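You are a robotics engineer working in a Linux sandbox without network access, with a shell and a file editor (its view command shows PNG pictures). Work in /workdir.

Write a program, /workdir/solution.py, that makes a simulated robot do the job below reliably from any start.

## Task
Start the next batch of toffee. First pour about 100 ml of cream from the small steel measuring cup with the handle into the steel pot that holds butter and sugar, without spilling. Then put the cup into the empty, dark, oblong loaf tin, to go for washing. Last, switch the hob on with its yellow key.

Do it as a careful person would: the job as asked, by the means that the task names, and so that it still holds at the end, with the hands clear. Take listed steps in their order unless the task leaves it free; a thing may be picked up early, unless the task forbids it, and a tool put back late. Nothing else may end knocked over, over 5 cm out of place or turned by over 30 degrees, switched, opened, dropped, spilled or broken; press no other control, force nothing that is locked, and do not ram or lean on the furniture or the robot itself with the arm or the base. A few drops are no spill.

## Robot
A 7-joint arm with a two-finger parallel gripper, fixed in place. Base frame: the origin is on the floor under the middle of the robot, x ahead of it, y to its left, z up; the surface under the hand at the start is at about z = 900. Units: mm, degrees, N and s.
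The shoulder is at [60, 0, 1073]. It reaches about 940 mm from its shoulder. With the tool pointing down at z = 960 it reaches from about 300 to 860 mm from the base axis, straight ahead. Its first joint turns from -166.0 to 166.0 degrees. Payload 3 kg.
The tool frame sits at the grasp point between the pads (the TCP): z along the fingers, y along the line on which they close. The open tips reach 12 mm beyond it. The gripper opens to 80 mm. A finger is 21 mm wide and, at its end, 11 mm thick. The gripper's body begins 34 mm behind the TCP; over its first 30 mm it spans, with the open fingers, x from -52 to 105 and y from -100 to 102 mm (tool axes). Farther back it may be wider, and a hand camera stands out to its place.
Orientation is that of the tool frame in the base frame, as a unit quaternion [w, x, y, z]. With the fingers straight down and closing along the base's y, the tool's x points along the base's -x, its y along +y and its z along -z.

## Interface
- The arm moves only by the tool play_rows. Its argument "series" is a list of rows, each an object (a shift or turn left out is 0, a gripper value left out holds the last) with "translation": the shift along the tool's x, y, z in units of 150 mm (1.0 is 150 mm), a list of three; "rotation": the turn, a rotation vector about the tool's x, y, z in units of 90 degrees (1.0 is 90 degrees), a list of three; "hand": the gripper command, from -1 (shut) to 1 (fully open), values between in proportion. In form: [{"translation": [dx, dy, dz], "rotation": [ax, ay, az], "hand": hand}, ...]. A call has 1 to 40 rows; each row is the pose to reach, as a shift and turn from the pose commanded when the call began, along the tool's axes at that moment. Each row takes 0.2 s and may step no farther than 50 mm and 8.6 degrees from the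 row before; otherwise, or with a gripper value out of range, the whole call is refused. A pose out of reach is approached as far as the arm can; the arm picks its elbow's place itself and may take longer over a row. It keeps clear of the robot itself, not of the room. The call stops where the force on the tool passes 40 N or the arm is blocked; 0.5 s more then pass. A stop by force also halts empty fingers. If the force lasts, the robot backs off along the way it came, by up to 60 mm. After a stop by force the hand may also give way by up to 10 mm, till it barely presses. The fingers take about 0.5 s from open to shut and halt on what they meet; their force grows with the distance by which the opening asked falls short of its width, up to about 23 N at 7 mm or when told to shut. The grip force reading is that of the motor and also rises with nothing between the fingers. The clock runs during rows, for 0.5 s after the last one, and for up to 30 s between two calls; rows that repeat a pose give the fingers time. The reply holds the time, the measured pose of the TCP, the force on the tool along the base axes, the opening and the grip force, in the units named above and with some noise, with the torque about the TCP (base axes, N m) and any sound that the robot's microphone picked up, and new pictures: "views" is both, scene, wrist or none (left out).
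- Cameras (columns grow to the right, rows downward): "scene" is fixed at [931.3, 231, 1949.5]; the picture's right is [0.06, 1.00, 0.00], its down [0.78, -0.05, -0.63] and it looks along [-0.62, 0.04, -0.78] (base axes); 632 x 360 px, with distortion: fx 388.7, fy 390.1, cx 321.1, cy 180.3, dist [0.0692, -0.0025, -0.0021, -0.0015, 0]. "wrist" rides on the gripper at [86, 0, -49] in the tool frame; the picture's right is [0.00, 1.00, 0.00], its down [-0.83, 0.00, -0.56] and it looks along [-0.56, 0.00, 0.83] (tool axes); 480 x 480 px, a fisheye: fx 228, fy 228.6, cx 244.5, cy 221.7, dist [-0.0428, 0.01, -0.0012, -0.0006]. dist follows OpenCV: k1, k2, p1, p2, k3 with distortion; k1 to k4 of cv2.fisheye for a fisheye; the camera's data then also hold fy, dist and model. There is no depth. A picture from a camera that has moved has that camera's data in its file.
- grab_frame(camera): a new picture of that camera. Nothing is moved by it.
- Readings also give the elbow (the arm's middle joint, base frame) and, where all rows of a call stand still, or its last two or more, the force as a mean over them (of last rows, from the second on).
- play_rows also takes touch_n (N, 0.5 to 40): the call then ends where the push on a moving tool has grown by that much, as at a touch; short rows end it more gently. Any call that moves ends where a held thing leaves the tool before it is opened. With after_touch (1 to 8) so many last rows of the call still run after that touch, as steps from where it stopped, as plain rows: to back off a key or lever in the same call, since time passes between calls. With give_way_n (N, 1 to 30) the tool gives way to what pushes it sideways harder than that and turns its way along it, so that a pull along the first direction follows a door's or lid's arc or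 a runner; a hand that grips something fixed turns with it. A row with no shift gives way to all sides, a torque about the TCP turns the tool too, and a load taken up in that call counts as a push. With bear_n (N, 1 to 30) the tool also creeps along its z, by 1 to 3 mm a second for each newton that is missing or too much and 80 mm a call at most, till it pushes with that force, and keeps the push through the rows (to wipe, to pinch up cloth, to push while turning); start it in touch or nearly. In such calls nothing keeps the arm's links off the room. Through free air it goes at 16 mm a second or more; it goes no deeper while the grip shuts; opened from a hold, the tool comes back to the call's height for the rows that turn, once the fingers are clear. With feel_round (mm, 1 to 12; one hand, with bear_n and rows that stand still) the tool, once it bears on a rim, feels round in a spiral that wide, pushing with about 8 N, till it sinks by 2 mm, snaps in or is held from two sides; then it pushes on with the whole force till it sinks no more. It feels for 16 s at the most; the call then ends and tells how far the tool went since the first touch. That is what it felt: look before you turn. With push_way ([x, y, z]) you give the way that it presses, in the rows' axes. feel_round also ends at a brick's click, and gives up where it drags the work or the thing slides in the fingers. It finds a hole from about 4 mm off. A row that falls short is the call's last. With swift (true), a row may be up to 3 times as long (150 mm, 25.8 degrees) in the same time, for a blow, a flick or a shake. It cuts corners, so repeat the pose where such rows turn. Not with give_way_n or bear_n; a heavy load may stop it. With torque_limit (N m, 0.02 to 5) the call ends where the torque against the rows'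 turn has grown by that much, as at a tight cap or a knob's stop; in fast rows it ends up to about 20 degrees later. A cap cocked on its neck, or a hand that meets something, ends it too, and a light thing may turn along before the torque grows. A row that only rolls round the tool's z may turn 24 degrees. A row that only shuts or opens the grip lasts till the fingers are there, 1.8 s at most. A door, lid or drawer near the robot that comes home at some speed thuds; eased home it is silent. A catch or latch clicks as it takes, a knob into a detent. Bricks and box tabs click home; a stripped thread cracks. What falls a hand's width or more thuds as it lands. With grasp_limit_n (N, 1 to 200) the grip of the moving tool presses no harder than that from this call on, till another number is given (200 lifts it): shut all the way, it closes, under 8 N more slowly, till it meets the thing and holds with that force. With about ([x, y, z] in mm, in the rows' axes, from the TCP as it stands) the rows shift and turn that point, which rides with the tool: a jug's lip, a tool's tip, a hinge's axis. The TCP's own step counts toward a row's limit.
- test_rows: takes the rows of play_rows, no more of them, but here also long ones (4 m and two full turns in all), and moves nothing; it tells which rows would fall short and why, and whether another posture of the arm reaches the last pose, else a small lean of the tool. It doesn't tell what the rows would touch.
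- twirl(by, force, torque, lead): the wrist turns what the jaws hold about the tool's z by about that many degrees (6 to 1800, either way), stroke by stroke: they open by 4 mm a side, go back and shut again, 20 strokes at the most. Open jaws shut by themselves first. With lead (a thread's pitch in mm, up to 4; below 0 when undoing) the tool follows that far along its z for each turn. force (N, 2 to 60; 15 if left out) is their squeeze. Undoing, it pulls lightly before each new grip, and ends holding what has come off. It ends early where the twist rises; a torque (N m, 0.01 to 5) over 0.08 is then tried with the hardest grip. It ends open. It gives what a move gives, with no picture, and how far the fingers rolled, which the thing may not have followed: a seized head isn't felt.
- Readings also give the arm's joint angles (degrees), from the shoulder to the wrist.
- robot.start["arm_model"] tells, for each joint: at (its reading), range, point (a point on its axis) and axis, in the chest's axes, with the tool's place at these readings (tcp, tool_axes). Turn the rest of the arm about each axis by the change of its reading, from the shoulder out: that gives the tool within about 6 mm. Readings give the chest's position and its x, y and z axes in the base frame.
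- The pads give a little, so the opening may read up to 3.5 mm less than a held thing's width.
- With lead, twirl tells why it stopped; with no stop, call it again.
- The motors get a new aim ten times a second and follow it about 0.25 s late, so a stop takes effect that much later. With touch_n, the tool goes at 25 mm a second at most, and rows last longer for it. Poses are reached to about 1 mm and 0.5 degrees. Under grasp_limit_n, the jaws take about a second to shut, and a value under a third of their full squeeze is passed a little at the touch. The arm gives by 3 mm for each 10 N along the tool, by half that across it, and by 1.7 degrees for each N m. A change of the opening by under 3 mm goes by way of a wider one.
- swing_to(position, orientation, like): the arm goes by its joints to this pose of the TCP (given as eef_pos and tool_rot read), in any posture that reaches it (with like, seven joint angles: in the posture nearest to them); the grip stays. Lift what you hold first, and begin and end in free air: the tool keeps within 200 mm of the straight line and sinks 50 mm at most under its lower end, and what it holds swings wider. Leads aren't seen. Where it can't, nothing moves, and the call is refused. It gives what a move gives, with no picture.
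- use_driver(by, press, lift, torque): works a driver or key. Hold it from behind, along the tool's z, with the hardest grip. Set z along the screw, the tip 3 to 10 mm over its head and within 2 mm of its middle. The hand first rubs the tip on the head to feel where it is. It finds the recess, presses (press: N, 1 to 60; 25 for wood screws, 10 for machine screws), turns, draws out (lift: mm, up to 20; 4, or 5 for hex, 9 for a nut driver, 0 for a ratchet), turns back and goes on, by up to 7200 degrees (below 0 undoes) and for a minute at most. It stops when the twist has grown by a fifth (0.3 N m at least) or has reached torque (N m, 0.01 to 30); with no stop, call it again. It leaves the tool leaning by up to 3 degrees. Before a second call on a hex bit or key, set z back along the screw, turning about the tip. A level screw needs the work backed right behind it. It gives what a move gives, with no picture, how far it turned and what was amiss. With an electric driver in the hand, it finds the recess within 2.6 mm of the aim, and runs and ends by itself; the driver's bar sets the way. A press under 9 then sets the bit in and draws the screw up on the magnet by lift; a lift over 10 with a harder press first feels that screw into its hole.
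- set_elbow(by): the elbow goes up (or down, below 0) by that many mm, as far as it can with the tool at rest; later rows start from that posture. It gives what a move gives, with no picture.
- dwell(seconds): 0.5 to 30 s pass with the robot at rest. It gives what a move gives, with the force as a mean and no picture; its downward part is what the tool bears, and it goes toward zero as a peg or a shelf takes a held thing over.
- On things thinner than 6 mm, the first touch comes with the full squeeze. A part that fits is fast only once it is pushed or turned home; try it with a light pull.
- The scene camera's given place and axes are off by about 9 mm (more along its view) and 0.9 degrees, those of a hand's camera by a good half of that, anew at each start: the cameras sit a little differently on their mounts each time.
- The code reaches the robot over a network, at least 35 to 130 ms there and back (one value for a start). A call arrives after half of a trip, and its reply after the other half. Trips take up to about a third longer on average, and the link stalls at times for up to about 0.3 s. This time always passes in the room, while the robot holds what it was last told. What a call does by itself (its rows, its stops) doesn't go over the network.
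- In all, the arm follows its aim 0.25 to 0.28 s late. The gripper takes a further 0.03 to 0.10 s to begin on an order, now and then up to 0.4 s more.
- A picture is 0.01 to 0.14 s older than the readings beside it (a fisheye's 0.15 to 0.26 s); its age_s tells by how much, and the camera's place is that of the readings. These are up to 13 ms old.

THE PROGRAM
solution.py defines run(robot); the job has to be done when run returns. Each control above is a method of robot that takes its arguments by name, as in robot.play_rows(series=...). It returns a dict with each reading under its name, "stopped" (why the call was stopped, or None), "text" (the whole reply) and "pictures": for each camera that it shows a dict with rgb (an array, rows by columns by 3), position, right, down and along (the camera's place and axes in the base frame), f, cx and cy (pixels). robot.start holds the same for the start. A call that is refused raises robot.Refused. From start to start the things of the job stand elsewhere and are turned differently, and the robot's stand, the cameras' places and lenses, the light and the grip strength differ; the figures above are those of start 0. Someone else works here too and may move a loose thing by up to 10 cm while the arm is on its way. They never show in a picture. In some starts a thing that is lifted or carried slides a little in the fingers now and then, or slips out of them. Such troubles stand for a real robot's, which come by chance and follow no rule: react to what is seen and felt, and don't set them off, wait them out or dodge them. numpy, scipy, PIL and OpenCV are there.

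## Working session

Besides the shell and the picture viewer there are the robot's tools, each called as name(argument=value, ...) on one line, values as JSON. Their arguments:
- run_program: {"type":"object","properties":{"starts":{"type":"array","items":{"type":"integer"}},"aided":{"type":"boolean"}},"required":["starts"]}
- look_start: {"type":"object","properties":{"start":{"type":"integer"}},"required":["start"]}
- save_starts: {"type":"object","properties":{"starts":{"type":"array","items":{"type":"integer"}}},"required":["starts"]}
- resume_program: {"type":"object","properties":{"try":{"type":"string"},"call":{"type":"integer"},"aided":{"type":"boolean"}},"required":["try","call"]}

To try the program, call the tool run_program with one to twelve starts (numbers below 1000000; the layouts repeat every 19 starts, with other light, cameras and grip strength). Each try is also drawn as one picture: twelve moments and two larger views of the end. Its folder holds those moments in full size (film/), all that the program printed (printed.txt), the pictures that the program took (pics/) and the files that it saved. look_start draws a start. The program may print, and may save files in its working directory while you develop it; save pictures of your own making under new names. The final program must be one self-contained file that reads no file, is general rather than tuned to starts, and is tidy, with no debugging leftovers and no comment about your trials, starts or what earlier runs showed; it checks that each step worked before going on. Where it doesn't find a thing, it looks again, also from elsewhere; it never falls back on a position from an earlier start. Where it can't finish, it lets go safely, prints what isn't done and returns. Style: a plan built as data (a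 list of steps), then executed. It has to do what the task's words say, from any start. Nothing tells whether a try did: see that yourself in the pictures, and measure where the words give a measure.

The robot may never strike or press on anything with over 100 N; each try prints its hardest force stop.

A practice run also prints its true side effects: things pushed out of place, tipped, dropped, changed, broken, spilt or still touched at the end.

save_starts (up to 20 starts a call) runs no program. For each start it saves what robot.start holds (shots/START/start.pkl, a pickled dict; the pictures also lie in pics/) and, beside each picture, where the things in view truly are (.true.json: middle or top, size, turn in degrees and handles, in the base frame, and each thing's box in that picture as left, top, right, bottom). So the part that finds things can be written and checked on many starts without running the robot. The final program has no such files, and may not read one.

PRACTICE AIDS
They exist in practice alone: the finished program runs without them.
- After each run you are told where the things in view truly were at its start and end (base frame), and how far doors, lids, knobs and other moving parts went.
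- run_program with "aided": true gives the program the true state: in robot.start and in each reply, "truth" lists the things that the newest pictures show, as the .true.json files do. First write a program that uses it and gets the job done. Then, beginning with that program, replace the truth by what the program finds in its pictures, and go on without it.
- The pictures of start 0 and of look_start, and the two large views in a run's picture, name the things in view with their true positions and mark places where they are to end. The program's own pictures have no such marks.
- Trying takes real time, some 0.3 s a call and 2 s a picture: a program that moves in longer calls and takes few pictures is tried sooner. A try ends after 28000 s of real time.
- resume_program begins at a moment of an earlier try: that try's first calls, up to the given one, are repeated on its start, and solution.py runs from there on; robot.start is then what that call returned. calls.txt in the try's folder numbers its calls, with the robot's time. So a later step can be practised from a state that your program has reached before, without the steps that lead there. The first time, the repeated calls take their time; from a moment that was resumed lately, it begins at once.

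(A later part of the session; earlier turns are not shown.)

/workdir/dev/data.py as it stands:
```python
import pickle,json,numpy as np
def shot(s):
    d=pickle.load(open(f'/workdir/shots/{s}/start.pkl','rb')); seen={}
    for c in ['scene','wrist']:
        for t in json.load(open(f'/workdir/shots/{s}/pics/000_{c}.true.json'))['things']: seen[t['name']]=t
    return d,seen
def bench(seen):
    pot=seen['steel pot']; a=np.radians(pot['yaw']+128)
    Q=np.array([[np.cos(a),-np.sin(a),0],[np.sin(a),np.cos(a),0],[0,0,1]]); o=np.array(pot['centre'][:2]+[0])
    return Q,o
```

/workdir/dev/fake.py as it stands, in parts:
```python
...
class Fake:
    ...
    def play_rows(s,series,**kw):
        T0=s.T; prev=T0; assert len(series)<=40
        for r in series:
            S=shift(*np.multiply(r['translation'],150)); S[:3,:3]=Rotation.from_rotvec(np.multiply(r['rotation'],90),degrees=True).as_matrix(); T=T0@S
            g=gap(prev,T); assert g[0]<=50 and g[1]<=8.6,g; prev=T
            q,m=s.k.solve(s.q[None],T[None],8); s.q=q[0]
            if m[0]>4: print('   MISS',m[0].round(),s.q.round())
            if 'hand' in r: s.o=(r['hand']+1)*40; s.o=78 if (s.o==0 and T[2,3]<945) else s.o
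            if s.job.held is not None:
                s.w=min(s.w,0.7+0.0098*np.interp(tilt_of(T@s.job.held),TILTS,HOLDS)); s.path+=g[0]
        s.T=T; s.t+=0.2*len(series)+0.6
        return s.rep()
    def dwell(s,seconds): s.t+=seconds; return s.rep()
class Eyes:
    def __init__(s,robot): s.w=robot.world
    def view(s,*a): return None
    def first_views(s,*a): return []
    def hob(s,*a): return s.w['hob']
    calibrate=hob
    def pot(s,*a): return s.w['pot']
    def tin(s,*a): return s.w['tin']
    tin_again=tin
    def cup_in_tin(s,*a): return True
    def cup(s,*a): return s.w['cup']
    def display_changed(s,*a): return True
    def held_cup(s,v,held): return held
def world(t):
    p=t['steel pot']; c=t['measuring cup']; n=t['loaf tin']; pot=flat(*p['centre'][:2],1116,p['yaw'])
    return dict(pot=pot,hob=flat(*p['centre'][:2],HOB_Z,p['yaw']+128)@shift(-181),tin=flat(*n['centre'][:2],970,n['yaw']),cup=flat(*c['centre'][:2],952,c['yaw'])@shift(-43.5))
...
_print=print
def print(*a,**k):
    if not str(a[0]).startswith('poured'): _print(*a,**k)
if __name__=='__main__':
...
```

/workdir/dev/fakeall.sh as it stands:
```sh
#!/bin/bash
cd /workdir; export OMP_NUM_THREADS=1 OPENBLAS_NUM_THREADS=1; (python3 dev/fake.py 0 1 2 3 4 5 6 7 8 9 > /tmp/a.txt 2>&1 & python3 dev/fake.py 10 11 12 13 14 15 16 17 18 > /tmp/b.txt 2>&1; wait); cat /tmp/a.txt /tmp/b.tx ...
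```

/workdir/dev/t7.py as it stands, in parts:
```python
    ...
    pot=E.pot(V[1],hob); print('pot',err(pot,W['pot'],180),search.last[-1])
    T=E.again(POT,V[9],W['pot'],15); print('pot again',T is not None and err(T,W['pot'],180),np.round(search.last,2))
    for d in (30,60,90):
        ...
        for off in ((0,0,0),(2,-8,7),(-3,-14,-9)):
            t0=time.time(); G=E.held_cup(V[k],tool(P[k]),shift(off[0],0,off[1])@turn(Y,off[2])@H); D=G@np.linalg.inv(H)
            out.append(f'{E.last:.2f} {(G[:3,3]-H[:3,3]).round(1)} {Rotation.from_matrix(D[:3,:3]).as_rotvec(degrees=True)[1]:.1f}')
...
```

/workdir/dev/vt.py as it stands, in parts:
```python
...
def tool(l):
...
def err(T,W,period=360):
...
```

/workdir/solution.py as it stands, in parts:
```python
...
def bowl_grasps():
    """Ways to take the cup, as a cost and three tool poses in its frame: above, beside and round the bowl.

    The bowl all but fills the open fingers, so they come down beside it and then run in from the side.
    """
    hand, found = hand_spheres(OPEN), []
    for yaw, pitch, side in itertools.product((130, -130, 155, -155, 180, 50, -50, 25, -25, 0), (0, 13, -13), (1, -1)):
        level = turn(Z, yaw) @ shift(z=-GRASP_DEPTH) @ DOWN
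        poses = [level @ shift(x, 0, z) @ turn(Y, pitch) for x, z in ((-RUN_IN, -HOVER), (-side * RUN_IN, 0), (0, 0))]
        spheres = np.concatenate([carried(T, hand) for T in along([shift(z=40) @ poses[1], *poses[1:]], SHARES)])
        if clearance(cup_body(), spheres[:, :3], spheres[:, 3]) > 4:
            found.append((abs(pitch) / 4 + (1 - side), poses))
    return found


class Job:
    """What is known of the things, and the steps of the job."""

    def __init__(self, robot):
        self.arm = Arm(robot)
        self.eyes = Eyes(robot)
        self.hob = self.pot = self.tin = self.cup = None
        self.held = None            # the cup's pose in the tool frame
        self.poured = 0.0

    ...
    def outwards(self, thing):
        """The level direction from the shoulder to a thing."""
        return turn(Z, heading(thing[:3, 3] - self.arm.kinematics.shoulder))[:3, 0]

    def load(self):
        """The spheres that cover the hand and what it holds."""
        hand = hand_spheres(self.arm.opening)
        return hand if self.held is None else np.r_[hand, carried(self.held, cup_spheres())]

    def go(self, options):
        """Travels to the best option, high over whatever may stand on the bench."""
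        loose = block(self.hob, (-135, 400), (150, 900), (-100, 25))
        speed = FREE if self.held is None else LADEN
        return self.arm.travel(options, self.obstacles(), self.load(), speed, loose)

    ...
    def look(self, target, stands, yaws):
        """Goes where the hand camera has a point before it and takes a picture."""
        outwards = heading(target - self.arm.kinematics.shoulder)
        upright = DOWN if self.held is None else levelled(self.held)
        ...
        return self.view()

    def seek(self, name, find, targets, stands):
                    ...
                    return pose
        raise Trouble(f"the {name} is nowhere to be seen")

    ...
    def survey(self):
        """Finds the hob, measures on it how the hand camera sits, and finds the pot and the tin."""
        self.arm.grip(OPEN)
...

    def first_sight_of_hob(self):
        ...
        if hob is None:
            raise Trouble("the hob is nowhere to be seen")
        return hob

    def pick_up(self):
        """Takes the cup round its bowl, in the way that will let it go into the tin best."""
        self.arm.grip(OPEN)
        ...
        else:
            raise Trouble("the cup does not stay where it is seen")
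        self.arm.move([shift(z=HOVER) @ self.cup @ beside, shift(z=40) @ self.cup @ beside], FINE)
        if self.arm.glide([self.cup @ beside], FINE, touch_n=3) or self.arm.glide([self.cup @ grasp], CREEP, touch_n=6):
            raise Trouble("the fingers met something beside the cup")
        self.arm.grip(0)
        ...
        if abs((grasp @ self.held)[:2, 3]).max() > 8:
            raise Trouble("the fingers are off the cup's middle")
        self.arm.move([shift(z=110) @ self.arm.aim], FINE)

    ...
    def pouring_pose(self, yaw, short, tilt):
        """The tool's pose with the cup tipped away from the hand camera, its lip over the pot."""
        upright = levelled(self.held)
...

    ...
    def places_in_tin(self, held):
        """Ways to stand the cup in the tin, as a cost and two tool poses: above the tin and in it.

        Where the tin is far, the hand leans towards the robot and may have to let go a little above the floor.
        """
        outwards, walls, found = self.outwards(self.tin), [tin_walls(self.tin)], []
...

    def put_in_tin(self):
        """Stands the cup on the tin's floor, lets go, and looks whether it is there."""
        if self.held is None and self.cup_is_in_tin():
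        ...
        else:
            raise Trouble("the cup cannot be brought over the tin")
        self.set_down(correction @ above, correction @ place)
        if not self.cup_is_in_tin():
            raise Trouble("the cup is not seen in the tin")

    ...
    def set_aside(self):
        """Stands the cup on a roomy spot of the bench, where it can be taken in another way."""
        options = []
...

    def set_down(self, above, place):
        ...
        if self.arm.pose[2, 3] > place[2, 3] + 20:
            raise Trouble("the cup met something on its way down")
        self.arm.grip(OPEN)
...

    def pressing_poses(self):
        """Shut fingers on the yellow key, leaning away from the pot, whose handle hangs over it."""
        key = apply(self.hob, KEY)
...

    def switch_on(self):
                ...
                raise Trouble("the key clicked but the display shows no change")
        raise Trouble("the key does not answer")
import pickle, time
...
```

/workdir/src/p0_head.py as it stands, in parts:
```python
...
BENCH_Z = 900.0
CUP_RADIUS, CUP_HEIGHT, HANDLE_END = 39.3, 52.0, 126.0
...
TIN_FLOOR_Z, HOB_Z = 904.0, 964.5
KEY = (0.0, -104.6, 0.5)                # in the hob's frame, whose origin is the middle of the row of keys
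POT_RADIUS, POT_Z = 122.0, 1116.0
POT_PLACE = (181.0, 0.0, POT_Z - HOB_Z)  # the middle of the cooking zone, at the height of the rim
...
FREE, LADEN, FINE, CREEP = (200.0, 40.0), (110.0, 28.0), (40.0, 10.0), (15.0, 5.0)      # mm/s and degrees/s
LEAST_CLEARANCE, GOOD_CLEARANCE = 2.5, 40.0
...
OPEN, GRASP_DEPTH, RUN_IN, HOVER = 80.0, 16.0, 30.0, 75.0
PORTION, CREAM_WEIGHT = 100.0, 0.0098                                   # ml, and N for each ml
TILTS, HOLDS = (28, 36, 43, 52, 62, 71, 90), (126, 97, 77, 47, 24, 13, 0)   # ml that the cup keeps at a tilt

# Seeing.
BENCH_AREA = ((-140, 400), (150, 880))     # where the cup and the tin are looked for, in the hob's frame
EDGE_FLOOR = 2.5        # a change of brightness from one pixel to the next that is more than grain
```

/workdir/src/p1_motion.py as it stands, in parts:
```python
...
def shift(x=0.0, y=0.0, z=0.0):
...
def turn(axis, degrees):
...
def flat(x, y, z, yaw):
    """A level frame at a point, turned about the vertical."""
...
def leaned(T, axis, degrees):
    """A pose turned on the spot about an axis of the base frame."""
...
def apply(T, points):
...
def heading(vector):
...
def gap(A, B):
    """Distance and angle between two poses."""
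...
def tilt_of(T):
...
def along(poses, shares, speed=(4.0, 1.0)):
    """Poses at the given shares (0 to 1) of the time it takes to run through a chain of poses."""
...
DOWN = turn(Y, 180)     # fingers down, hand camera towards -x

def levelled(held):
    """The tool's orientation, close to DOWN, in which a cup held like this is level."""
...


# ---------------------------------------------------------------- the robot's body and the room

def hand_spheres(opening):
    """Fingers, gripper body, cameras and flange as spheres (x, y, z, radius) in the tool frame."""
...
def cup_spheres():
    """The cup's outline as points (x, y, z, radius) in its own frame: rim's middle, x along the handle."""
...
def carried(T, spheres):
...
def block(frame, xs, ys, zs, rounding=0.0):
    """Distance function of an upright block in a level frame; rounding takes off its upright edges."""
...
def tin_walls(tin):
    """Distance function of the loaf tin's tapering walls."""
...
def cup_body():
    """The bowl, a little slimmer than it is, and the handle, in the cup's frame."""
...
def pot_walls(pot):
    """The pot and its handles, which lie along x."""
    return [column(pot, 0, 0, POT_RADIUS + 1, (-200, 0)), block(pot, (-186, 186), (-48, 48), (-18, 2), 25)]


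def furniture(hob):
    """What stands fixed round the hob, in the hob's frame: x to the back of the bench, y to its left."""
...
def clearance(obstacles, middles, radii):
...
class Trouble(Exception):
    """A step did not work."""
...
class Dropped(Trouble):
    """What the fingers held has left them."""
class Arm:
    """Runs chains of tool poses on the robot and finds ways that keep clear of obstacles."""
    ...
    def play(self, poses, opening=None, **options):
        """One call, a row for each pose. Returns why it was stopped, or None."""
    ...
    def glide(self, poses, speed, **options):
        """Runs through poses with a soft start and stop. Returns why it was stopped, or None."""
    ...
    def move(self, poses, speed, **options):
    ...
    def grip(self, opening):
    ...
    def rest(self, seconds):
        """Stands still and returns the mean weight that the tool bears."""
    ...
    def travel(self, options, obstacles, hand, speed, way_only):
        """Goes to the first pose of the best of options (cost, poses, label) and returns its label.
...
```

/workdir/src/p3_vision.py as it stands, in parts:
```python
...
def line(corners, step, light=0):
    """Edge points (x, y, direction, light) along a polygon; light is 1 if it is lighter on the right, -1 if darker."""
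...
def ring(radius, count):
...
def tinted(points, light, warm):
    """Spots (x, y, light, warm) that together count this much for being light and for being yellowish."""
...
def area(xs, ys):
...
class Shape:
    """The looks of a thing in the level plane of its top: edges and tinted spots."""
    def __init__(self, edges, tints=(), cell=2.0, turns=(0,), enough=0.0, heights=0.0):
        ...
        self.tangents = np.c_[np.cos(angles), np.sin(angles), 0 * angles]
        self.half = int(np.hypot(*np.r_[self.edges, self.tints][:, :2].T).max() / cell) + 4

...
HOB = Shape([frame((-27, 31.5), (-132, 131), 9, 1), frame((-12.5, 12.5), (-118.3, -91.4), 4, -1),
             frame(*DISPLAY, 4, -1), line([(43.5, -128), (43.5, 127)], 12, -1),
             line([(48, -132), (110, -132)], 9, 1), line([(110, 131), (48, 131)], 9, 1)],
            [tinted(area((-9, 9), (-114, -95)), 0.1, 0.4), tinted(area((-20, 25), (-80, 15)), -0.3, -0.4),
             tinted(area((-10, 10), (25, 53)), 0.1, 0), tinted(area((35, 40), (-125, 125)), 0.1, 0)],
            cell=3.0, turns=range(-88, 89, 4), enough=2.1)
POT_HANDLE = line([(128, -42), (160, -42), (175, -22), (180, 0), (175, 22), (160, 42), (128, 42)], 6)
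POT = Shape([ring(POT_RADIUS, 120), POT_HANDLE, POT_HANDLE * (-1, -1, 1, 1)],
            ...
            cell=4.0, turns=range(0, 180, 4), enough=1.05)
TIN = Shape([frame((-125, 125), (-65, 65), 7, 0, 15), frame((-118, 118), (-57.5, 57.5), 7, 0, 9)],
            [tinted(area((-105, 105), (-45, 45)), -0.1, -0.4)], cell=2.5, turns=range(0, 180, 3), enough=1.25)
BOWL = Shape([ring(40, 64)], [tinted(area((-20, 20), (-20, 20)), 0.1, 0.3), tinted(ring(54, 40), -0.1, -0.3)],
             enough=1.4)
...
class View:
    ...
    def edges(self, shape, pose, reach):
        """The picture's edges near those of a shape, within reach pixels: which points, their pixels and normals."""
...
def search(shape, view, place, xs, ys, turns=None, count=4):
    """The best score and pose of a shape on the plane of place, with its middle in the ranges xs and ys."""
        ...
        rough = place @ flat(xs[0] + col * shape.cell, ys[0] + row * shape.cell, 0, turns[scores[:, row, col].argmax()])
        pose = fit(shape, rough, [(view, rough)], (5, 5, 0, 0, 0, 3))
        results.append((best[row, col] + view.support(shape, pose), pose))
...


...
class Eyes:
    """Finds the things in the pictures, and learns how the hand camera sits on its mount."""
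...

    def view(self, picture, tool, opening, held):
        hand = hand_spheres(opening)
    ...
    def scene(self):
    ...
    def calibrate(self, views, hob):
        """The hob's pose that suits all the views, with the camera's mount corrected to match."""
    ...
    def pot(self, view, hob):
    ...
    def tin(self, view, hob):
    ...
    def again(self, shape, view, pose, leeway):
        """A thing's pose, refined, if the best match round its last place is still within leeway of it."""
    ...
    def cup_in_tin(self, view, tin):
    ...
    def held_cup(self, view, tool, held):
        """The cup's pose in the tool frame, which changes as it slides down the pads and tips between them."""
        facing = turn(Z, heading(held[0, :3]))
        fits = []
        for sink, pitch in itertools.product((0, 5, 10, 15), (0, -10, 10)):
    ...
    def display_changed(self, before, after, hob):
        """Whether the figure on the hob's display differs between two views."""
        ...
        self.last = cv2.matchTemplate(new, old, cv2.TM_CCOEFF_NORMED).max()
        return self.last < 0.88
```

View /tmp/m.png

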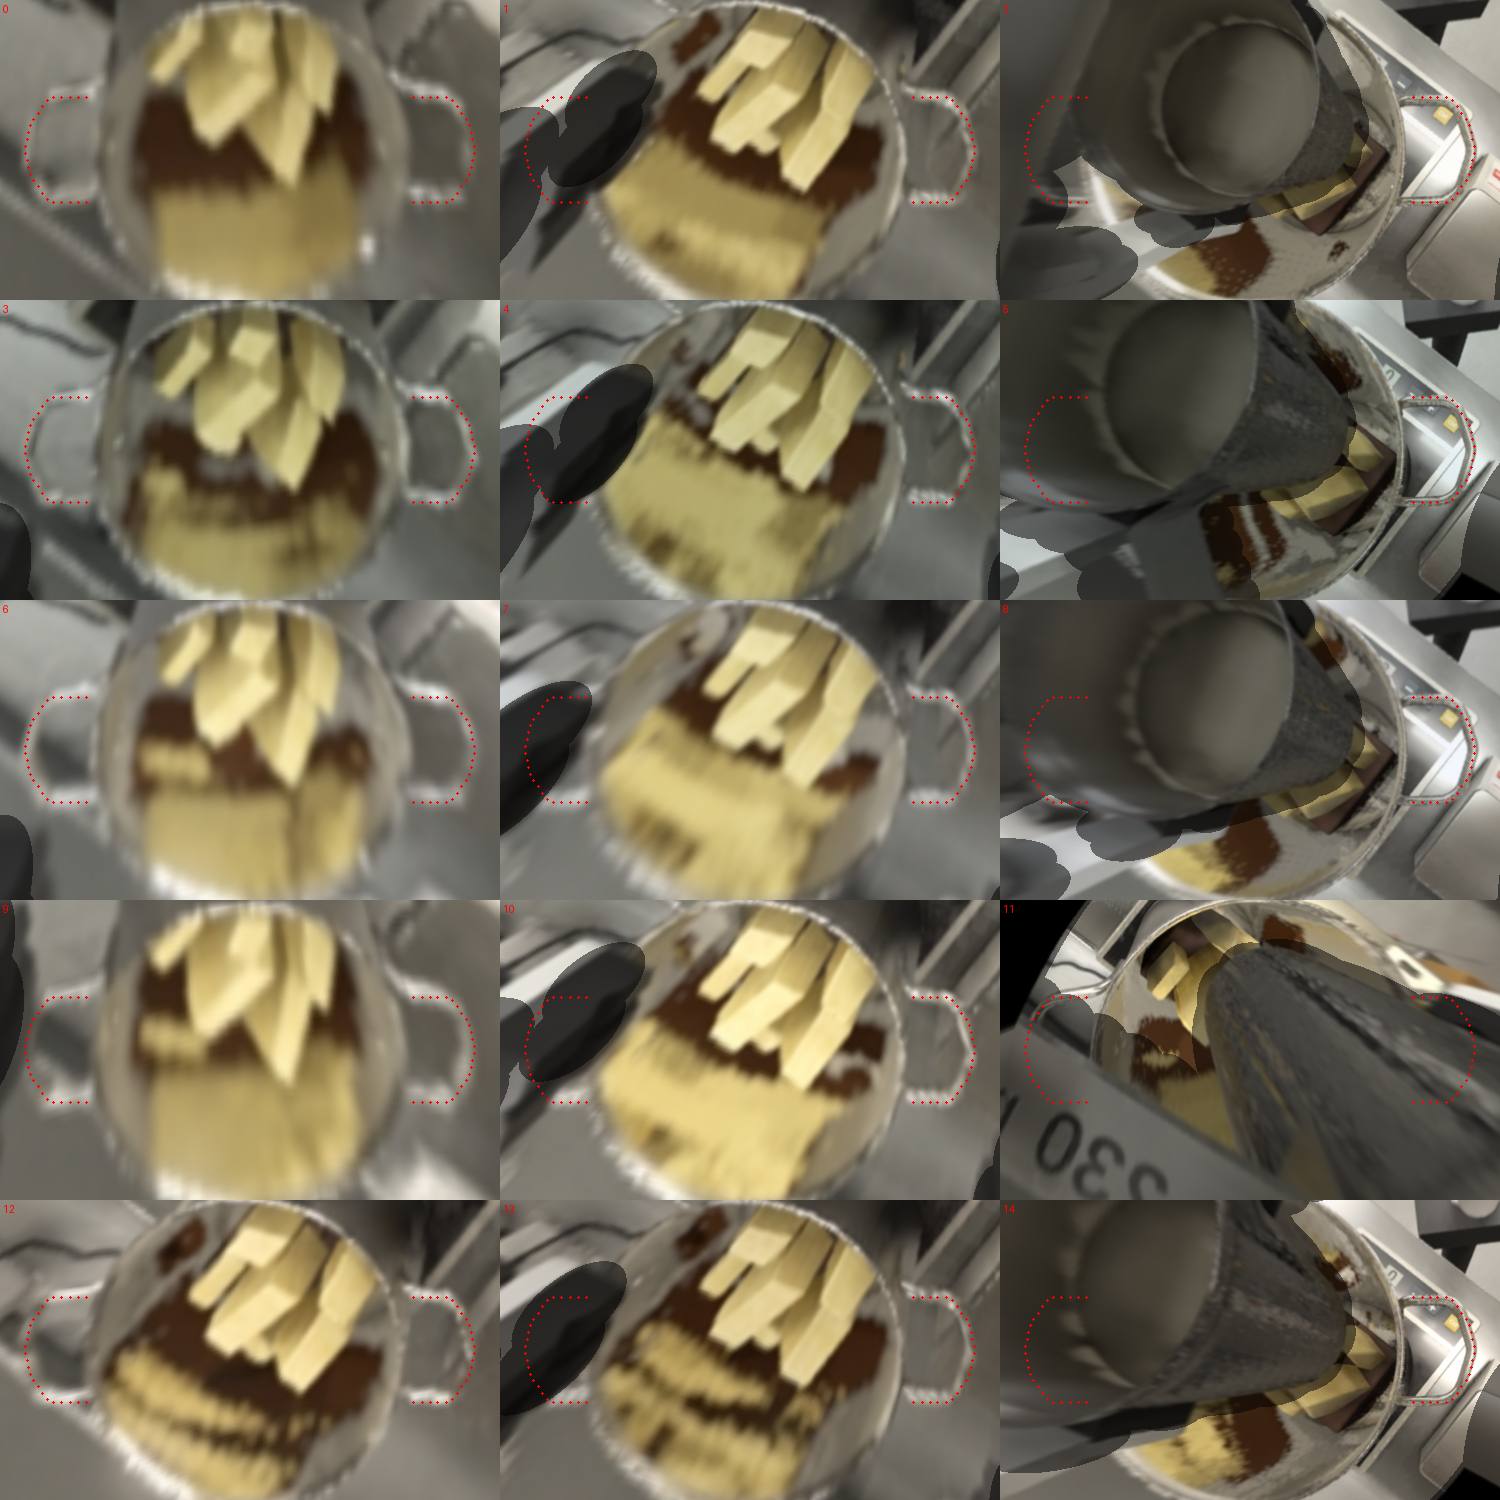

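```bash
cd /workdir && python3 - <<'E'
s=open('src/p3_vision.py').read()
a=s.index('POT_HANDLE = '); b=s.index('TIN = Shape')
s=s[:a]+'''POT_HANDLE = line([(128, -42), (160, -42), (175, -22), (180, 0), (175, 22), (160, 42), (128, 42)], 6)[:, :2]
POT_HANDLES = np.r_[POT_HANDLE, -POT_HANDLE]
POT = Shape([ring(POT_RADIUS, 120)],
            [tinted(area((-70, 70), (-70, 70)), 0, 0.3), tinted(ring(150, 40), 0, -0.3), tinted(POT_HANDLES, 0.4, 0),
             tinted(POT_HANDLES * (0.95, 0.7), -0.2, 0), tinted(POT_HANDLES * (1.05, 1.3), -0.2, 0)],
            cell=3.0, turns=range(0, 180, 3), enough=1.15)
'''+s[b:]
s=s.replace('''        facing = turn(Z, heading(held[0, :3]))
''','''        view, facing = view.unmasked(), turn(Z, heading(held[0, :3]))
''')
s=s.replace("view, facing = view.unmasked(), turn","facing = turn")
open('src/p3_vision.py','w').write(s)
s=open('dev/t7.py').read()
s=s.replace("E.held_cup(V[k],","E.held_cup(E.view(P[k]['pictures']['wrist'],tool(P[k]),P[k]['opening'],None),")
s=s.replace("    T=E.again(POT,V[9],W['pot'],15)","    T=E.pot(V[0],hob); print('pot0',T is not None and err(T,W['pot'],180),np.round(search.last,2))\n    T=E.again(POT,V[9],W['pot'],15)")
open('dev/t7.py','w').write(s)
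E
cd dev; export OMP_NUM_THREADS=1; (python3 t7.py 0 4 6 > /tmp/a.txt 2>&1 & python3 t7.py 11 16 > /tmp/b.txt 2>&1; wait); cat /tmp/a.txt /tmp/b.txt | grep -E "==|pot|held|moved|Error|File"
```

```text
== 0 (0.5,-0.1,-0.0) [-0.26  6.09  2.36  0.37  0.15 -0.12]
pot (-2.3,-2.3,-1.0) 1.6315453388158558
pot0 (0.7,-6.7,-7.1) [1.17 1.25 1.33 1.72]
pot again (1.1,1.0,-5.9) [0.68 0.76 0.78 1.26]
   moved False   moved False   moved False
held 8 0.83 [-2.4 -1.  -0.7] 4.0 | 0.83 [-2.4 -1.  -0.6] 4.1 | 0.78 [-3.9 -1.  -1.2] -0.4 3.1s
held 9 0.75 [-3.4 -0.5 -0.2] -1.3 | 0.61 [ 0.9 -1.   0.7] -7.1 | 0.81 [-3.8 -0.5 -0.3] -0.8 3.5s
held 11 0.95 [-3.1 -1.  -1.4] -0.4 | 0.95 [-3.1 -1.  -1.4] -0.4 | 0.95 [-3.1 -1.  -1.4] -0.4 3.5s
held 12 0.86 [-3.7 -0.8 -0.7] -0.7 | 0.86 [-3.7 -0.8 -0.7] -0.7 | 0.86 [-3.7 -0.8 -0.7] -0.7 2.6s
== 4 (1.2,0.6,-0.2) [ 1.54  2.26 -1.11  0.07  0.21 -0.09]
pot (-0.1,1.4,-7.1) 1.7856685189367498
pot0 (-1.3,1.4,-7.2) [1.13 1.2  1.4  1.79]
pot again (0.0,1.2,-6.0) [0.66 0.74 0.81 1.22]
   moved False   moved False   moved False
held 8 0.88 [-0.2  0.2 -0.2] -1.2 | 0.88 [-0.2  0.1 -0.2] -1.2 | 0.88 [-0.2  0.2 -0.2] -1.2 3.3s
held 9 0.90 [-0.7 -0.3  0.2] -0.6 | 0.92 [-0.7 -0.3  0.2] -0.6 | 0.92 [-0.7 -0.3  0.2] -0.6 3.4s
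held 11 0.95 [-1.6 -0.1 -0.7] -1.7 | 0.95 [-1.6 -0.1 -0.7] -1.7 | 0.95 [-1.6 -0.1 -0.7] -1.7 2.8s
held 12 0.94 [-0.4  0.6  1.2] 0.1 | 0.94 [-0.4  0.6  1.2] 0.1 | 0.92 [-0.4  0.5  1.2] 0.0 2.8s
== 6 (-0.7,0.5,-0.0) [ 2.25 -4.8   9.06 -0.08  0.23  0.02]
pot (0.4,-0.1,-4.0) 1.5722795486450196
pot0 (1.5,0.4,5.0) [1.03 1.04 1.2  1.65]
pot again (1.3,-0.7,-8.9) [0.55 0.63 0.65 1.14]
   moved False   moved False   moved False
held 8 0.75 [-1.9 -0.7 -1. ] -0.2 | 0.77 [-1.6 -0.8 -1.1] -0.0 | 0.83 [-2.7 -0.7 -0.8] -0.9 2.7s
held 9 0.76 [-3.3  0.9 -0.9] -0.1 | 0.80 [-3.2  0.7 -0.9] -0.2 | 0.81 [-3.3  0.7 -0.9] -0.2 2.7s
held 11 0.88 [-2.9 -0.3 -1.2] -0.6 | 0.88 [-2.9 -0.3 -1.2] -0.6 | 0.89 [-2.9 -0.3 -1.2] -0.6 2.4s
held 12 0.80 [-3.4 -0.5 -1.5] 0.5 | 0.79 [-3.4 -0.5 -1.5] 0.5 | 0.80 [-3.4 -0.5 -1.5] 0.5 3.3s
== 11 (-0.0,0.6,0.3) [ 3.08  2.53  3.57  0.12  0.21 -0.2 ]
pot (1.1,0.6,-3.7) 1.6721566365315363
pot0 (-2.0,0.5,-9.8) [1.1  1.22 1.46 1.69]
pot again (0.8,-3.7,-6.0) [0.43 0.44 0.7  1.14]
   moved False   moved False   moved False
held 8 0.82 [-1.5 -0.1 -0.2] -0.1 | 0.72 [-4.3 -1.   3. ] 2.3 | 0.81 [-1.6 -0.2 -0.2] -0.1 3.6s
held 9 0.79 [ 0.5 -1.1 -0.7] -3.5 | 0.77 [-1.  -0.9 -0.5] -0.3 | 0.78 [-1.  -0.9 -0.5] -0.3 3.5s
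held 11 0.91 [-2.2 -1.  -0.1] 0.4 | 0.96 [-2.2 -0.9 -0.2] 0.6 | 0.97 [-2.2 -0.8 -0.2] 0.6 3.4s
held 12 0.87 [-1.6 -1.6 -0.3] 0.5 | 0.87 [-1.6 -1.6 -0.3] 0.5 | 0.87 [-1.5 -1.6 -0.3] 0.5 3.1s
== 16 (-0.1,1.8,0.1) [ 4.03 -1.98  4.92  0.22 -0.05 -0.46]
pot (-1.0,-0.5,-3.8) 1.7305949720266822
pot0 (-1.8,-1.2,-3.8) [0.98 1.11 1.25 1.77]
pot again (0.4,0.2,-6.0) [0.67 0.71 0.79 1.35]
   moved False   moved False   moved False
held 8 0.85 [-2.  -0.5 -0. ] -0.3 | 0.85 [-2.  -0.5 -0. ] -0.4 | 0.85 [-2.  -0.5 -0. ] -0.4 3.4s
held 9 0.86 [-1.2 -0.2 -0.2] -0.6 | 0.95 [-1.4 -0.2 -0.3] -0.2 | 0.85 [-1.2 -0.2 -0.2] -0.6 3.8s
held 11 0.94 [-2.1  0.5  0.1] 0.2 | 0.94 [-2.1  0.5  0.1] 0.2 | 0.99 [-2.2  0.7  0. ] 0.5 3.4s
held 12 0.98 [-1.1 -0.5 -0.7] -0.3 | 0.98 [-1.1 -0.5 -0.7] -0.3 | 0.98 [-1.1 -0.5 -0.7] -0.3 2.8s
```

```bash
cd /workdir && cat > src/p4_job.py <<'E'


# ---------------------------------------------------------------- the job

# Places to look from: how far the hand stands short of a target, how far above it, and how far it leans outwards.
HIGH_VIEWS = ((20, 330, 0), (90, 300, 0), (170, 280, 0))
NEAR_VIEWS = ((10, 170, 0), (80, 170, 0), (160, 170, 0))
POT_VIEWS = ((110, 200, 0), (170, 190, 0), (230, 170, 0))
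LADEN_VIEWS = ((-70, 210, 0), (0, 220, 18), (70, 230, 32), (130, 230, 36))
STRAIGHT_ON, FROM_ASIDE = (0, 30, -30, 100, -100, 150, -150), (65, -65, 125, -125)      # turns of the hand
REGRIP_COST = 30


def bowl_grasps():
    """Ways to take the cup, as a cost and three tool poses in its frame: above, beside and round the bowl.

    The bowl all but fills the open fingers, so they come down beside it and then run in from the side.
    """
    hand, found = hand_spheres(OPEN), []
    for yaw, pitch, side in itertools.product((130, -130, 155, -155, 180, 50, -50, 25, -25, 0), (0, 13, -13), (1, -1)):
        level = turn(Z, yaw) @ shift(z=-GRASP_DEPTH) @ DOWN
        poses = [level @ shift(x, 0, z) @ turn(Y, pitch) for x, z in ((-RUN_IN, -HOVER), (-side * RUN_IN, 0), (0, 0))]
        way = along([shift(z=40) @ poses[1], *poses[1:]], np.linspace(0, 1, 12))
        spheres = np.concatenate([carried(T, hand) for T in way])
        if clearance(cup_body(), spheres[:, :3], spheres[:, 3]) > 4:
            found.append((abs(pitch) / 4 + (1 - side), poses))
    return found


class Job:
    """What is known of the things, and the steps of the job."""

    def __init__(self, robot):
        self.arm = Arm(robot)
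        self.eyes = Eyes(robot)
        self.hob = self.pot = self.tin = None
        self.held = None                    # the cup's pose in the tool frame
        self.views = []                     # the latest pictures of the hand camera
        self.idle_hob = None                # a view of the hob before its key is pressed
        self.content = self.kept = None     # ml of cream in the cup, at first and now
        self.pressed = False

    # ------------------------------------------------------------ getting about and looking

    def obstacles(self):
        pot = self.hob @ shift(*POT_PLACE) if self.pot is None else self.pot
        found = furniture(self.hob) + pot_walls(pot)
        return found if self.tin is None else found + [tin_walls(self.tin)]

    def outwards(self, thing):
        """The level direction from the shoulder to a thing."""
        return turn(Z, heading(thing[:3, 3] - self.arm.kinematics.shoulder))[:3, 0]

    def load(self):
        """The spheres that cover the hand and what it holds."""
        hand = hand_spheres(self.arm.opening)
        return hand if self.held is None else np.r_[hand, carried(self.held, cup_spheres())]

    def go(self, options):
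        """Travels to the best option, high over whatever may stand on the bench."""
        loose = block(self.hob, (-135, 400), (150, 900), (-100, 25))
        speed = FREE if self.held is None else LADEN
        return self.arm.travel(options, self.obstacles(), self.load(), speed, loose)

    def view(self):
        """Takes a picture with the hand camera, and notes from it how a held cup sits in the fingers."""
        self.arm.play([self.arm.aim], views="wrist")
        picture, tool, opening = self.arm.reading["pictures"]["wrist"], self.arm.pose, self.arm.opening
        if self.held is not None:
            if opening < LEAST_HOLD:
                raise Dropped("the cup is not in the fingers")
            self.held = self.eyes.held_cup(self.eyes.view(picture, tool, opening), tool, self.held)
        self.views = [*self.views[-7:], self.eyes.view(picture, tool, opening, self.held)]
        return self.views[-1]

    def look(self, target, stands, yaws):
        """Goes where the hand camera has a point before it and takes a picture."""
        outwards = heading(target - self.arm.kinematics.shoulder)
        upright = DOWN if self.held is None else levelled(DOWN, self.held)
        options = []
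        for (rank, (short, above, lean)), yaw in itertools.product(enumerate(stands), yaws):
            if not lean or self.kept < np.interp(lean + 15, TILTS, HOLDS):
                pose = flat(*target, outwards + yaw) @ shift(-short, 0, above) @ turn(Y, -lean) @ upright
                options.append((2 * rank + abs(yaw) / 40, [pose], None))
        self.go(options)
        return self.view()

    def seek(self, name, spot, targets, stands):
        """Looks at one target after the other, from two sides if need be, until spot makes out the thing."""
        for yaws, target in itertools.product((STRAIGHT_ON, FROM_ASIDE), targets):
            with contextlib.suppress(NoWay):
                pose = spot(self.look(target, stands, yaws), self.hob)
                if pose is not None:
                    return pose
        raise Trouble(f"the {name} is nowhere to be seen")

    def bench_spots(self):
        return list(apply(self.hob, [(60, y, -20) for y in (500, 700, 280)]))

    def find_hob(self):
        """The hob's rough pose: from where the hand is, by the scene camera, or by a sweep close to the robot."""
        hob = self.eyes.hob(self.view())
        if hob is None:
            hob = self.eyes.hob(self.eyes.scene())
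        for azimuth in (30, 0, -30, 60):
            if hob is None:
                self.arm.move([turn(Z, azimuth) @ shift(400, 0, 1350) @ DOWN], FREE)
                hob = self.eyes.hob(self.view())
        if hob is None:
            raise Trouble("the hob is nowhere to be seen")
        self.hob = hob

    def find_pot(self):
        stands = POT_VIEWS if self.held is None else ((-40, 170, 0), (20, 170, 0), (80, 170, 0))
        self.pot = self.seek("pot", self.eyes.pot, [apply(self.hob, POT_PLACE)], stands)

    def find_tin(self):
        last_seen = [] if self.tin is None else [self.tin[:3, 3]]
        stands = HIGH_VIEWS if self.held is None else LADEN_VIEWS
        self.tin = self.seek("tin", self.eyes.tin, last_seen + self.bench_spots(), stands)

    def notice_tin(self, view):
        """Takes note if a view happens to show that the tin has been moved."""
        seen = self.eyes.tin(view, self.hob)
        if seen is not None and gap(seen, self.tin)[0] > 15:
            self.tin = seen

    def find_cup(self):
        """The cup's pose: found from high up, then made sure of from nearby."""
        def cup(view, hob):
            bowl = self.eyes.bowl(view, hob)
            return None if bowl is None else self.eyes.cup(self.views, bowl)

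        rough = self.eyes.bowl(self.view(), self.hob)
        if rough is None:
            rough = self.seek("cup", self.eyes.bowl, self.bench_spots(), HIGH_VIEWS)
        pose = self.seek("cup", cup, [rough[:3, 3], *self.bench_spots()], NEAR_VIEWS)
        self.notice_tin(self.views[-1])
        return pose

    # ------------------------------------------------------------ the steps

    def survey(self):
        """Finds the hob, measures on it how the hand camera sits, and finds the pot and the tin."""
        self.arm.grip(OPEN)
        self.find_hob()
        views = []
        for stand, yaws in (((60, 320, 0), (0, 20, -20)), ((110, 180, 0), (45, 30)), ((110, 180, 0), (-45, -30))):
            views.append(self.look(self.hob[:3, 3], [stand], yaws))
            hob = self.eyes.calibrate(views, self.hob)
            if hob is None:
                raise Trouble("the hob is not where it seemed to be")
            self.hob = hob
        self.find_pot()
        self.find_tin()

    def pick_up(self):
        """Takes the cup round its bowl, in the way that will let it go into the tin best."""
        self.arm.grip(OPEN)
        for _ in range(3):
            cup, options = self.find_cup(), []
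            for cost, poses in bowl_grasps():
                places = self.places_in_tin(np.linalg.inv(poses[-1]))
                options.append((cost + min([place[0] for place in places], default=REGRIP_COST), cup @ poses, poses))
            _, beside, grasp = self.go(options)
            cup = self.eyes.again(BOWL, self.view(), cup, 8)
            if cup is not None:
                break
        else:
            raise Trouble("the cup does not stay where it is seen")
        beside = cup @ beside
        self.arm.move([shift(z=HOVER) @ beside, shift(z=50) @ beside], FINE)
        if self.arm.glide([beside], FINE, touch_n=3):
            raise Trouble("the fingers met something beside the cup")
        if self.arm.glide([cup @ grasp], CREEP, touch_n=6):
            self.arm.move([beside], CREEP)
            raise Trouble("the fingers did not get round the cup")
        self.arm.grip(0)
        self.held = np.linalg.inv(grasp)
        self.view()
        if abs((grasp @ self.held)[:2, 3]).max() > 10:
            self.release()
            raise Trouble("the fingers are off the cup's middle")
        self.arm.move([shift(z=110) @ self.arm.aim], FINE)

    def pouring_pose(self, yaw, short, tilt):
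        """The tool's pose with the cup tipped away from the hand camera, its lip over the pot."""
        upright = levelled(DOWN, self.held)
        lip = apply(upright @ self.held, (0, 0, 0)) + CUP_RADIUS * X
        T = turn(Z, yaw) @ turn(Y, tilt) @ shift(*-lip) @ upright
        load = carried(T, self.load())
        x, y, _ = self.pot[:3, 3] - short * self.outwards(self.pot) - 10 * turn(Z, yaw)[:3, 0]
        return shift(x, y, POT_Z + OVER_RIM - min(load[:, 2] - load[:, 3])) @ T

    def go_over_pot(self):
        """Brings the cup over the pot and makes sure that the pot is there. Returns the way to pour."""
        for _ in range(3):
            way = self.go([(short / 10, [self.pouring_pose(yaw, short, t) for t in range(0, 81, 16)], (yaw, short))
                           for yaw in range(0, 360, 30) for short in (5, 30, 50)])
            if self.eyes.again(POT, self.view(), self.pot, 15) is not None:
                return way
            self.find_pot()
        raise Trouble("the pot is not seen under the cup")

    def weigh_cream(self):
        return (self.arm.rest(WEIGH_TIME) - CUP_WEIGHT) / CREAM_WEIGHT

    def pour(self):
        """Tips the cup over the pot in stages until the portion has left it.

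        What is left in the cup after a stage is told by its weight and by what it can hold at its tilt.
        """
        if self.held is None:
            self.pick_up()
        way = self.go_over_pot()

        def tip(start, end, speed):
            self.arm.move([self.pouring_pose(*way, t) for t in np.linspace(start, end, 6)], speed)
            self.arm.rest(2)

        tip(0, 0, FINE)
        if self.content is None:
            self.content = self.kept = (self.weigh_cream() + self.weigh_cream()) / 2
        keep, tilt, extra = self.content - PORTION, 0.0, 0.0
        for short in (8, 0, 0, 0):
            if self.kept < keep + 4 or tilt > TILTS[-1] - 3:
                break
            tip(tilt, max(tilt + 2, np.interp(keep - extra, HOLDS[::-1], TILTS[::-1]) - short), (50, 6))
            weighed = self.weigh_cream()
            self.view()
            tilt = tilt_of(self.arm.pose @ self.held)
            holds = min(self.kept, np.interp(tilt, TILTS, HOLDS))
            extra = (weighed - holds) / 3
            self.kept = holds + extra
        tip(tilt, 0, (70, 15))
        print(f"poured about {self.content - self.kept:.0f} ml of the {self.content:.0f} ml in the cup")
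        if self.kept > keep + 15:
            raise Trouble("too little cream has left the cup")

    def places_in_tin(self, held):
        """Ways to stand the cup in the tin, as a cost and two tool poses: above the tin and in it.

        Where the tin is far, the hand leans towards the robot and may have to let go a little above the floor.
        """
        outwards, walls, found = self.outwards(self.tin), [tin_walls(self.tin)], []
        axis, grasp, shape = np.cross(outwards, Z), np.linalg.inv(held), cup_spheres()
        load = np.r_[shape, carried(grasp, hand_spheres(OPEN))]
        for end, x, skew in itertools.product((0, 180), (-25, -50), (0, 12, -12)):
            level = self.tin @ turn(Z, end) @ shift(x) @ turn(Z, skew)
            for lean, drop in itertools.product(range(0, 31, 5), (0, 7, 14)):
                cup = shift(*-18 * np.sin(np.radians(lean)) * outwards) @ leaned(level, axis, lean)
                cup[2, 3] += TIN_FLOOR_Z + drop - carried(cup, shape)[:, 2].min()
                poses = [shift(z=110) @ leaned(cup, axis, lean / 3) @ grasp, cup @ grasp]
                if all(map(self.arm.kinematics.in_reach, poses)):
                    spheres = carried(cup, load)
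                    free = clearance(walls, spheres[:, :3], spheres[:, 3])
                    if free > LEAST_CLEARANCE:
                        found.append((lean / 2.5 + drop + 2 * max(0, 5 - free) + abs(skew) / 20, poses))
                        if not drop and free > 4:
                            break
        return found

    def put_in_tin(self):
        """Stands the cup on the tin's floor, lets go, and looks whether it is there."""
        if self.held is None and self.cup_is_in_tin():
            return
        for _ in range(6):
            if self.held is None:
                self.pick_up()
            planned_for = self.held
            try:
                above, place = self.go([(cost, [above, shift(z=4) @ place], (above, place))
                                        for cost, (above, place) in self.places_in_tin(self.held)])
            except NoWay:
                self.set_aside()
                continue
            seen = self.eyes.again(TIN, self.view(), self.tin, 8)
            if seen is None:
                self.find_tin()
                continue
            correction, self.tin = seen @ np.linalg.inv(self.tin), seen
            if max(gap(planned_for, self.held)) < 4:
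                break
        else:
            raise Trouble("the cup cannot be brought over the tin")
        self.set_down(correction @ above, correction @ place)
        if not self.cup_is_in_tin():
            raise Trouble("the cup is not seen in the tin")

    def cup_is_in_tin(self):
        for yaws in (STRAIGHT_ON, FROM_ASIDE):
            with contextlib.suppress(NoWay):
                view = self.look(self.tin[:3, 3], NEAR_VIEWS, yaws)
                self.notice_tin(view)
                if self.eyes.cup_in_tin(view, self.tin):
                    return True
        return False

    def set_aside(self):
        """Stands the cup on a roomy spot of the bench, where it can be taken in another way."""
        options = []
        for x, y in itertools.product((-40, 20, 80), range(200, 601, 50)):
            spot = apply(self.hob, (x, y, BENCH_Z + CUP_HEIGHT - HOB_Z))
            room = clearance(self.obstacles()[1:], spot[None], 0)
            for yaw in range(0, 360, 60) if room > 70 else ():
                T = flat(*spot, yaw) @ np.linalg.inv(self.held)
                options.append((max(0, 140 - room) / 3, [shift(z=110) @ T, shift(z=6) @ T], (shift(z=110) @ T, T)))
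        self.set_down(*self.go(options))

    def set_down(self, above, place):
        """Lowers the cup until it touches and lets go of it."""
        self.arm.move([above], FINE)
        self.arm.glide([place, shift(z=-3) @ place], (20, 5), touch_n=2.5)
        if self.arm.pose[2, 3] > place[2, 3] + 25:
            raise Trouble("the cup met something on its way down")
        self.release()
        self.arm.move([above], FINE)

    def release(self):
        """Opens the fingers and draws them off the cup."""
        self.arm.grip(OPEN)
        self.held = None
        self.arm.move([self.arm.aim @ shift(z=-32)], CREEP)

    def pressing_poses(self):
        """Shut fingers on the yellow key, leaning away from the pot, whose handle hangs over it."""
        key = apply(self.hob, KEY)
        corners = np.array([(x, y, 12) for x in (-9, 9) for y in (-9, 9)], float)
        poses = []
        for side, lean, roll in itertools.product((0, -30), (20, 30), (0, -45, 45, 180)):
            T = turn(Z, heading(self.hob[:3, 0]) + side) @ turn(Y, -lean) @ turn(Z, roll) @ DOWN
            tips = apply(T, corners)
            middle = np.average(tips, 0, np.exp((tips[:, 2].min() - tips[:, 2]) / 1.5))
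            poses.append((abs(roll) / 45, shift(*key - (*middle[:2], tips[:, 2].min())) @ T))
        return poses

    def hob_is_on(self):
        """Looks at the hob's keys and display. It is on if the figure has changed since the key was pressed."""
        self.hob = self.seek("hob", lambda view, hob: self.eyes.again(HOB, view, hob, 60), [self.hob[:3, 3]],
                             NEAR_VIEWS[1:])
        if not self.pressed:
            self.idle_hob = self.views[-1]
        return self.pressed and self.eyes.display_changed(self.idle_hob, self.views[-1], self.hob)

    def switch_on(self):
        """Presses the yellow key, and again, harder, only if the display has not changed."""
        self.arm.grip(0)
        forces = [6, 10, 15]
        while not self.hob_is_on():
            if not forces:
                raise Trouble("the key does not answer")
            press = self.go([(cost, [shift(z=60) @ T, shift(z=25) @ T], T) for cost, T in self.pressing_poses()])
            self.arm.move([shift(z=8) @ press], FINE)
            self.pressed = True
            self.arm.glide([shift(z=-6) @ press], (5, 5), touch_n=forces.pop(0))
            self.arm.move([shift(z=60) @ press], FINE)

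    # ------------------------------------------------------------ when a step goes wrong

    def recover(self):
        """Gets the hand clear of things, with the cup level if it is still held."""
        if self.held is not None and self.arm.opening < LEAST_HOLD:
            self.held = None
        self.arm.aim = self.arm.pose
        if self.arm.aim[2, 3] < POT_Z + 100:
            self.arm.glide([shift(z=60) @ self.arm.aim], FINE)
        if self.held is not None:
            self.arm.glide([levelled(self.arm.aim, self.held)], FINE)

    def attempt(self, name, step):
        """Runs a step, again if it goes wrong. Returns whether it is done."""
        for again in range(ATTEMPTS):
            try:
                if again:
                    self.recover()
                step(self)
                return True
            except (Trouble, self.arm.robot.Refused) as trouble:
                print(f"could not {name}: {trouble}")
                if isinstance(trouble, Dropped):
                    self.held = None
        return False

    def let_go(self):
        """Leaves the cup standing on the bench if it is still held."""
        self.recover()
        if self.held is not None:
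            self.set_aside()


PLAN = [
    ("find the hob, the pot and the tin", Job.survey),
    ("pick up the cup", Job.pick_up),
    ("pour the cream into the pot", Job.pour),
    ("put the cup into the tin", Job.put_in_tin),
    ("switch the hob on", Job.switch_on),
]


def run(robot):
    job = Job(robot)
    for number, (name, step) in enumerate(PLAN):
        if not job.attempt(name, step):
            job.attempt("let go safely", Job.let_go)
            print("not done:", "; ".join(name for name, _ in PLAN[number:]))
            return
    print("all steps done")
E
python3 - <<'E'
import re
s=open('/workdir/src/p1_motion.py').read()
a=s.index('def levelled(held):'); b=s.index("# ---------------------------------------------------------------- the robot's body")
s=s[:a]+'''def levelled(tool, held):
    """A tool pose turned on the spot until a cup held like this is level."""
    T = tool.copy()
    T[:3, :3] = Rotation.align_vectors([Z], [(tool @ held)[:3, 2]])[0].as_matrix() @ tool[:3, :3]
    return T


'''+s[b:]
s=s.replace("block(pot, (-186, 186), (-48, 48), (-18, 2), 25)","block(pot, (-186, 186), (-56, 56), (-18, 2), 25)")
open('/workdir/src/p1_motion.py','w').write(s)
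s=open('/workdir/src/p3_vision.py').read()
s=s.replace("def view(self, picture, tool, opening, held):","def view(self, picture, tool, opening, held=None):")
s=s.replace("(5, 5, 0, 0, 0, 3))","(5, 5, 0, 0, 0, 0 if shape.round else 3))")
s=s.replace("        self.half = int(","        self.round = np.ptp(np.hypot(*self.edges[:, :2].T)) < 1\n        self.half = int(")
s=s.replace("return self.last < 0.88","return self.last < 0.9")
open('/workdir/src/p3_vision.py','w').write(s)
h=open('/workdir/src/p0_head.py').read()
h=h.replace('''PORTION, CREAM_WEIGHT = 100.0, 0.0098                                   # ml, and N for each ml
''','''LEAST_HOLD = 2 * CUP_RADIUS - 12        # the opening below which the fingers are not round the bowl
OVER_RIM = 22.0                         # how far the cup and the hand stay above the pot
PORTION, WEIGH_TIME = 100.0, 15.0       # ml and s
CUP_WEIGHT, CREAM_WEIGHT = 0.70, 0.0098     # N, and N for each ml
''')
h=h.replace("# Seeing.\n","ATTEMPTS = 3\n\n# Seeing.\n")
open('/workdir/src/p0_head.py','w').write(h)
E
python3 - <<'E'
import pickle,numpy as np,glob
for s in (0,4,6,11,16):
    L=pickle.load(open(f'/workdir/runs/012_start{s}/log.pkl','rb'))
    print(s,[(l['kw']['seconds'],l['mean force'][2],l['truth']['measuring cup']['tilt']) for l in L if l['call']=='dwell'])
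E
```

```text
0 [(25, -1.89, 1), (2, -1.28, 50), (20, -1.12, 50), (2, -1.09, 59), (20, -1.01, 59), (2, -0.89, 66), (20, -0.88, 66), (2, -0.88, 1)]
4 [(25, -1.91, 1), (2, -1.41, 50), (20, -1.23, 50), (2, -0.89, 65), (20, -0.9, 65), (2, -1.1, 1)]
6 [(25, -1.89, 1), (2, -1.17, 52), (20, -1.18, 52), (2, -0.78, 64), (20, -0.85, 64), (2, -1.28, 1)]
11 [(25, -1.95, 0), (2, -1.33, 51), (20, -1.14, 51), (2, -1.0, 58), (20, -1.06, 58), (2, -0.94, 63), (20, -0.93, 62), (2, -1.1, 0)]
16 [(25, -1.87, 0), (2, -1.11, 51), (20, -1.24, 51), (2, -0.84, 70), (20, -0.77, 70), (2, -0.97, 1)]
```

```bash
cd /workdir && sed -i 's/PORTION, WEIGH_TIME = 100.0, 15.0 /PORTION, WEIGH_TIME = 100.0, 20.0 /' src/p0_head.py && python3 - <<'E'
s=open('dev/fake.py').read()
a=s.index('class Eyes:'); b=s.index('def world(t)')
s=s[:a]+'''HOB,POT,TIN,BOWL='hob','pot','tin','cup'
class Eyes:
    def __init__(s,robot): s.w=robot.world
    def view(s,*a): return None
    def hob(s,*a): return s.w['hob']
    calibrate=hob
    def pot(s,*a): return s.w['pot']
    def tin(s,*a): return s.w['tin']
    def again(s,shape,*a): return s.w[shape]
    def cup_in_tin(s,*a): return True
    def cup(s,*a): return s.w['cup']
    bowl=cup
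    def display_changed(s,*a): return True
    def held_cup(s,v,tool,held): return held
'''+s[b:]
s=s.replace("s.o=78 if (s.o==0 and T[2,3]<945) else s.o","s.o=78 if (s.o==0 and T[2,3]<945) else s.o")
s=s.replace("    if not str(a[0]).startswith('poured'): _print(*a,**k)","    if not str(a[0]).startswith('poured about 10'): _print(*a,**k)")
open('dev/fake.py','w').write(s)
E
df -h /workdir | tail -1; dev/fakeall.sh
```

```text
/dev/vda        252G  1.9G   80G   3% /
0 64/64 9/12[a129,p13] | 20/20(120, 30) | 24/6 lean5,drop0 53/160 | 103/103 9/9 13/103 t226 path1558 cpu26
1 120/203 9/24[a-50,p0] | 20/20(120, 30) | 20/7 lean10,drop0 54/80 | 76/104 9/9 14/104 t226 path1603 cpu26
2 66/66 9/10[a50,p0] | 20/20(120, 30) | 24/8 lean0,drop0 51/119 | 75/75 6/6 10/75 t230 path1689 cpu35
3 120/147 9/24[a50,p0] | 20/20(90, 30) | 7/7 lean20,drop7 48/74 | 80/103 9/9 13/103 t230 path1675 cpu26
4 120/210 9/24[a-50,p0] | 20/20(120, 30) | 30/6 lean25,drop7 51/93 | 87/104 9/9 14/104 t231 path1788 cpu25
5 120/131 9/6[a-50,p0] | 20/20(330, 30) | 19/8 lean15,drop7 62/135 | 96/104 9/9 14/104 t234 path1446 cpu25
6 120/150 9/10[a-129,p13] | 20/19(120, 30) | 31/9 lean0,drop7 57/160 | 105/105 9/9 14/105 t228 path1750 cpu31
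7 80/80 9/19[a50,p0] | 20/20(120, 30) | 24/8 lean0,drop0 51/159 | 102/103 9/9 14/103 t225 path1575 cpu25
8 79/79 9/22[a-129,p13] | 20/18(120, 30) | 38/10 lean0,drop14 63/159 | 102/103 9/9 14/103 t230 path1889 cpu30
9 120/161 9/24[a50,p0] | 20/20(270, 30) | 20/8 lean5,drop0 53/158 | 102/103 9/9 13/103 t223 path1475 cpu26
10 120/153 9/22[a50,p0] | 20/20(270, 30) | 20/8 lean0,drop0 53/83 | 34/58 9/9 12/93 t226 path1550 cpu31
11 85/85 9/19[a26,p13] | 20/20(330, 30) | 20/8 lean5,drop14 66/158 | 102/105 9/9 14/105 t225 path1425 cpu26
12 120/198 9/24[a50,p0] | 17/19(240, 50) | 20/8 lean0,drop0 51/158 | 56/72 9/9 13/72 t227 path1502 cpu30
13 86/86 9/18[a50,p0] | 20/20(120, 30) | 31/10 lean5,drop7 57/57 | 52/103 9/9 14/103 t224 path1647 cpu32
14 101/101 9/23[a129,p13] | 20/20(120, 30) | 31/9 lean0,drop7 57/82 | 84/103 9/9 14/103 t229 path1588 cpu29
15 52/52 9/24[a130,p0] | 20/20(120, 30) | 24/8 lean0,drop-0 51/152 | 101/103 9/9 14/103 t229 path1474 cpu27
16 120/168 9/24[a50,p0] | 20/20(120, 30) | 38/6 lean30,drop14 76/93 | 83/105 9/9 14/105 t233 path1750 cpu20
17 54/54 9/24[a-50,p0] | 9/20(120, 30) | 20/8 lean0,drop-0 51/158 | 106/106 9/9 14/106 t224 path1642 cpu28
18 120/137 9/24[a-50,p0] | 20/20(120, 30) | 24/8 lean0,drop0 51/158 | 103/103 9/9 13/103 t228 path1626 cpu30
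```

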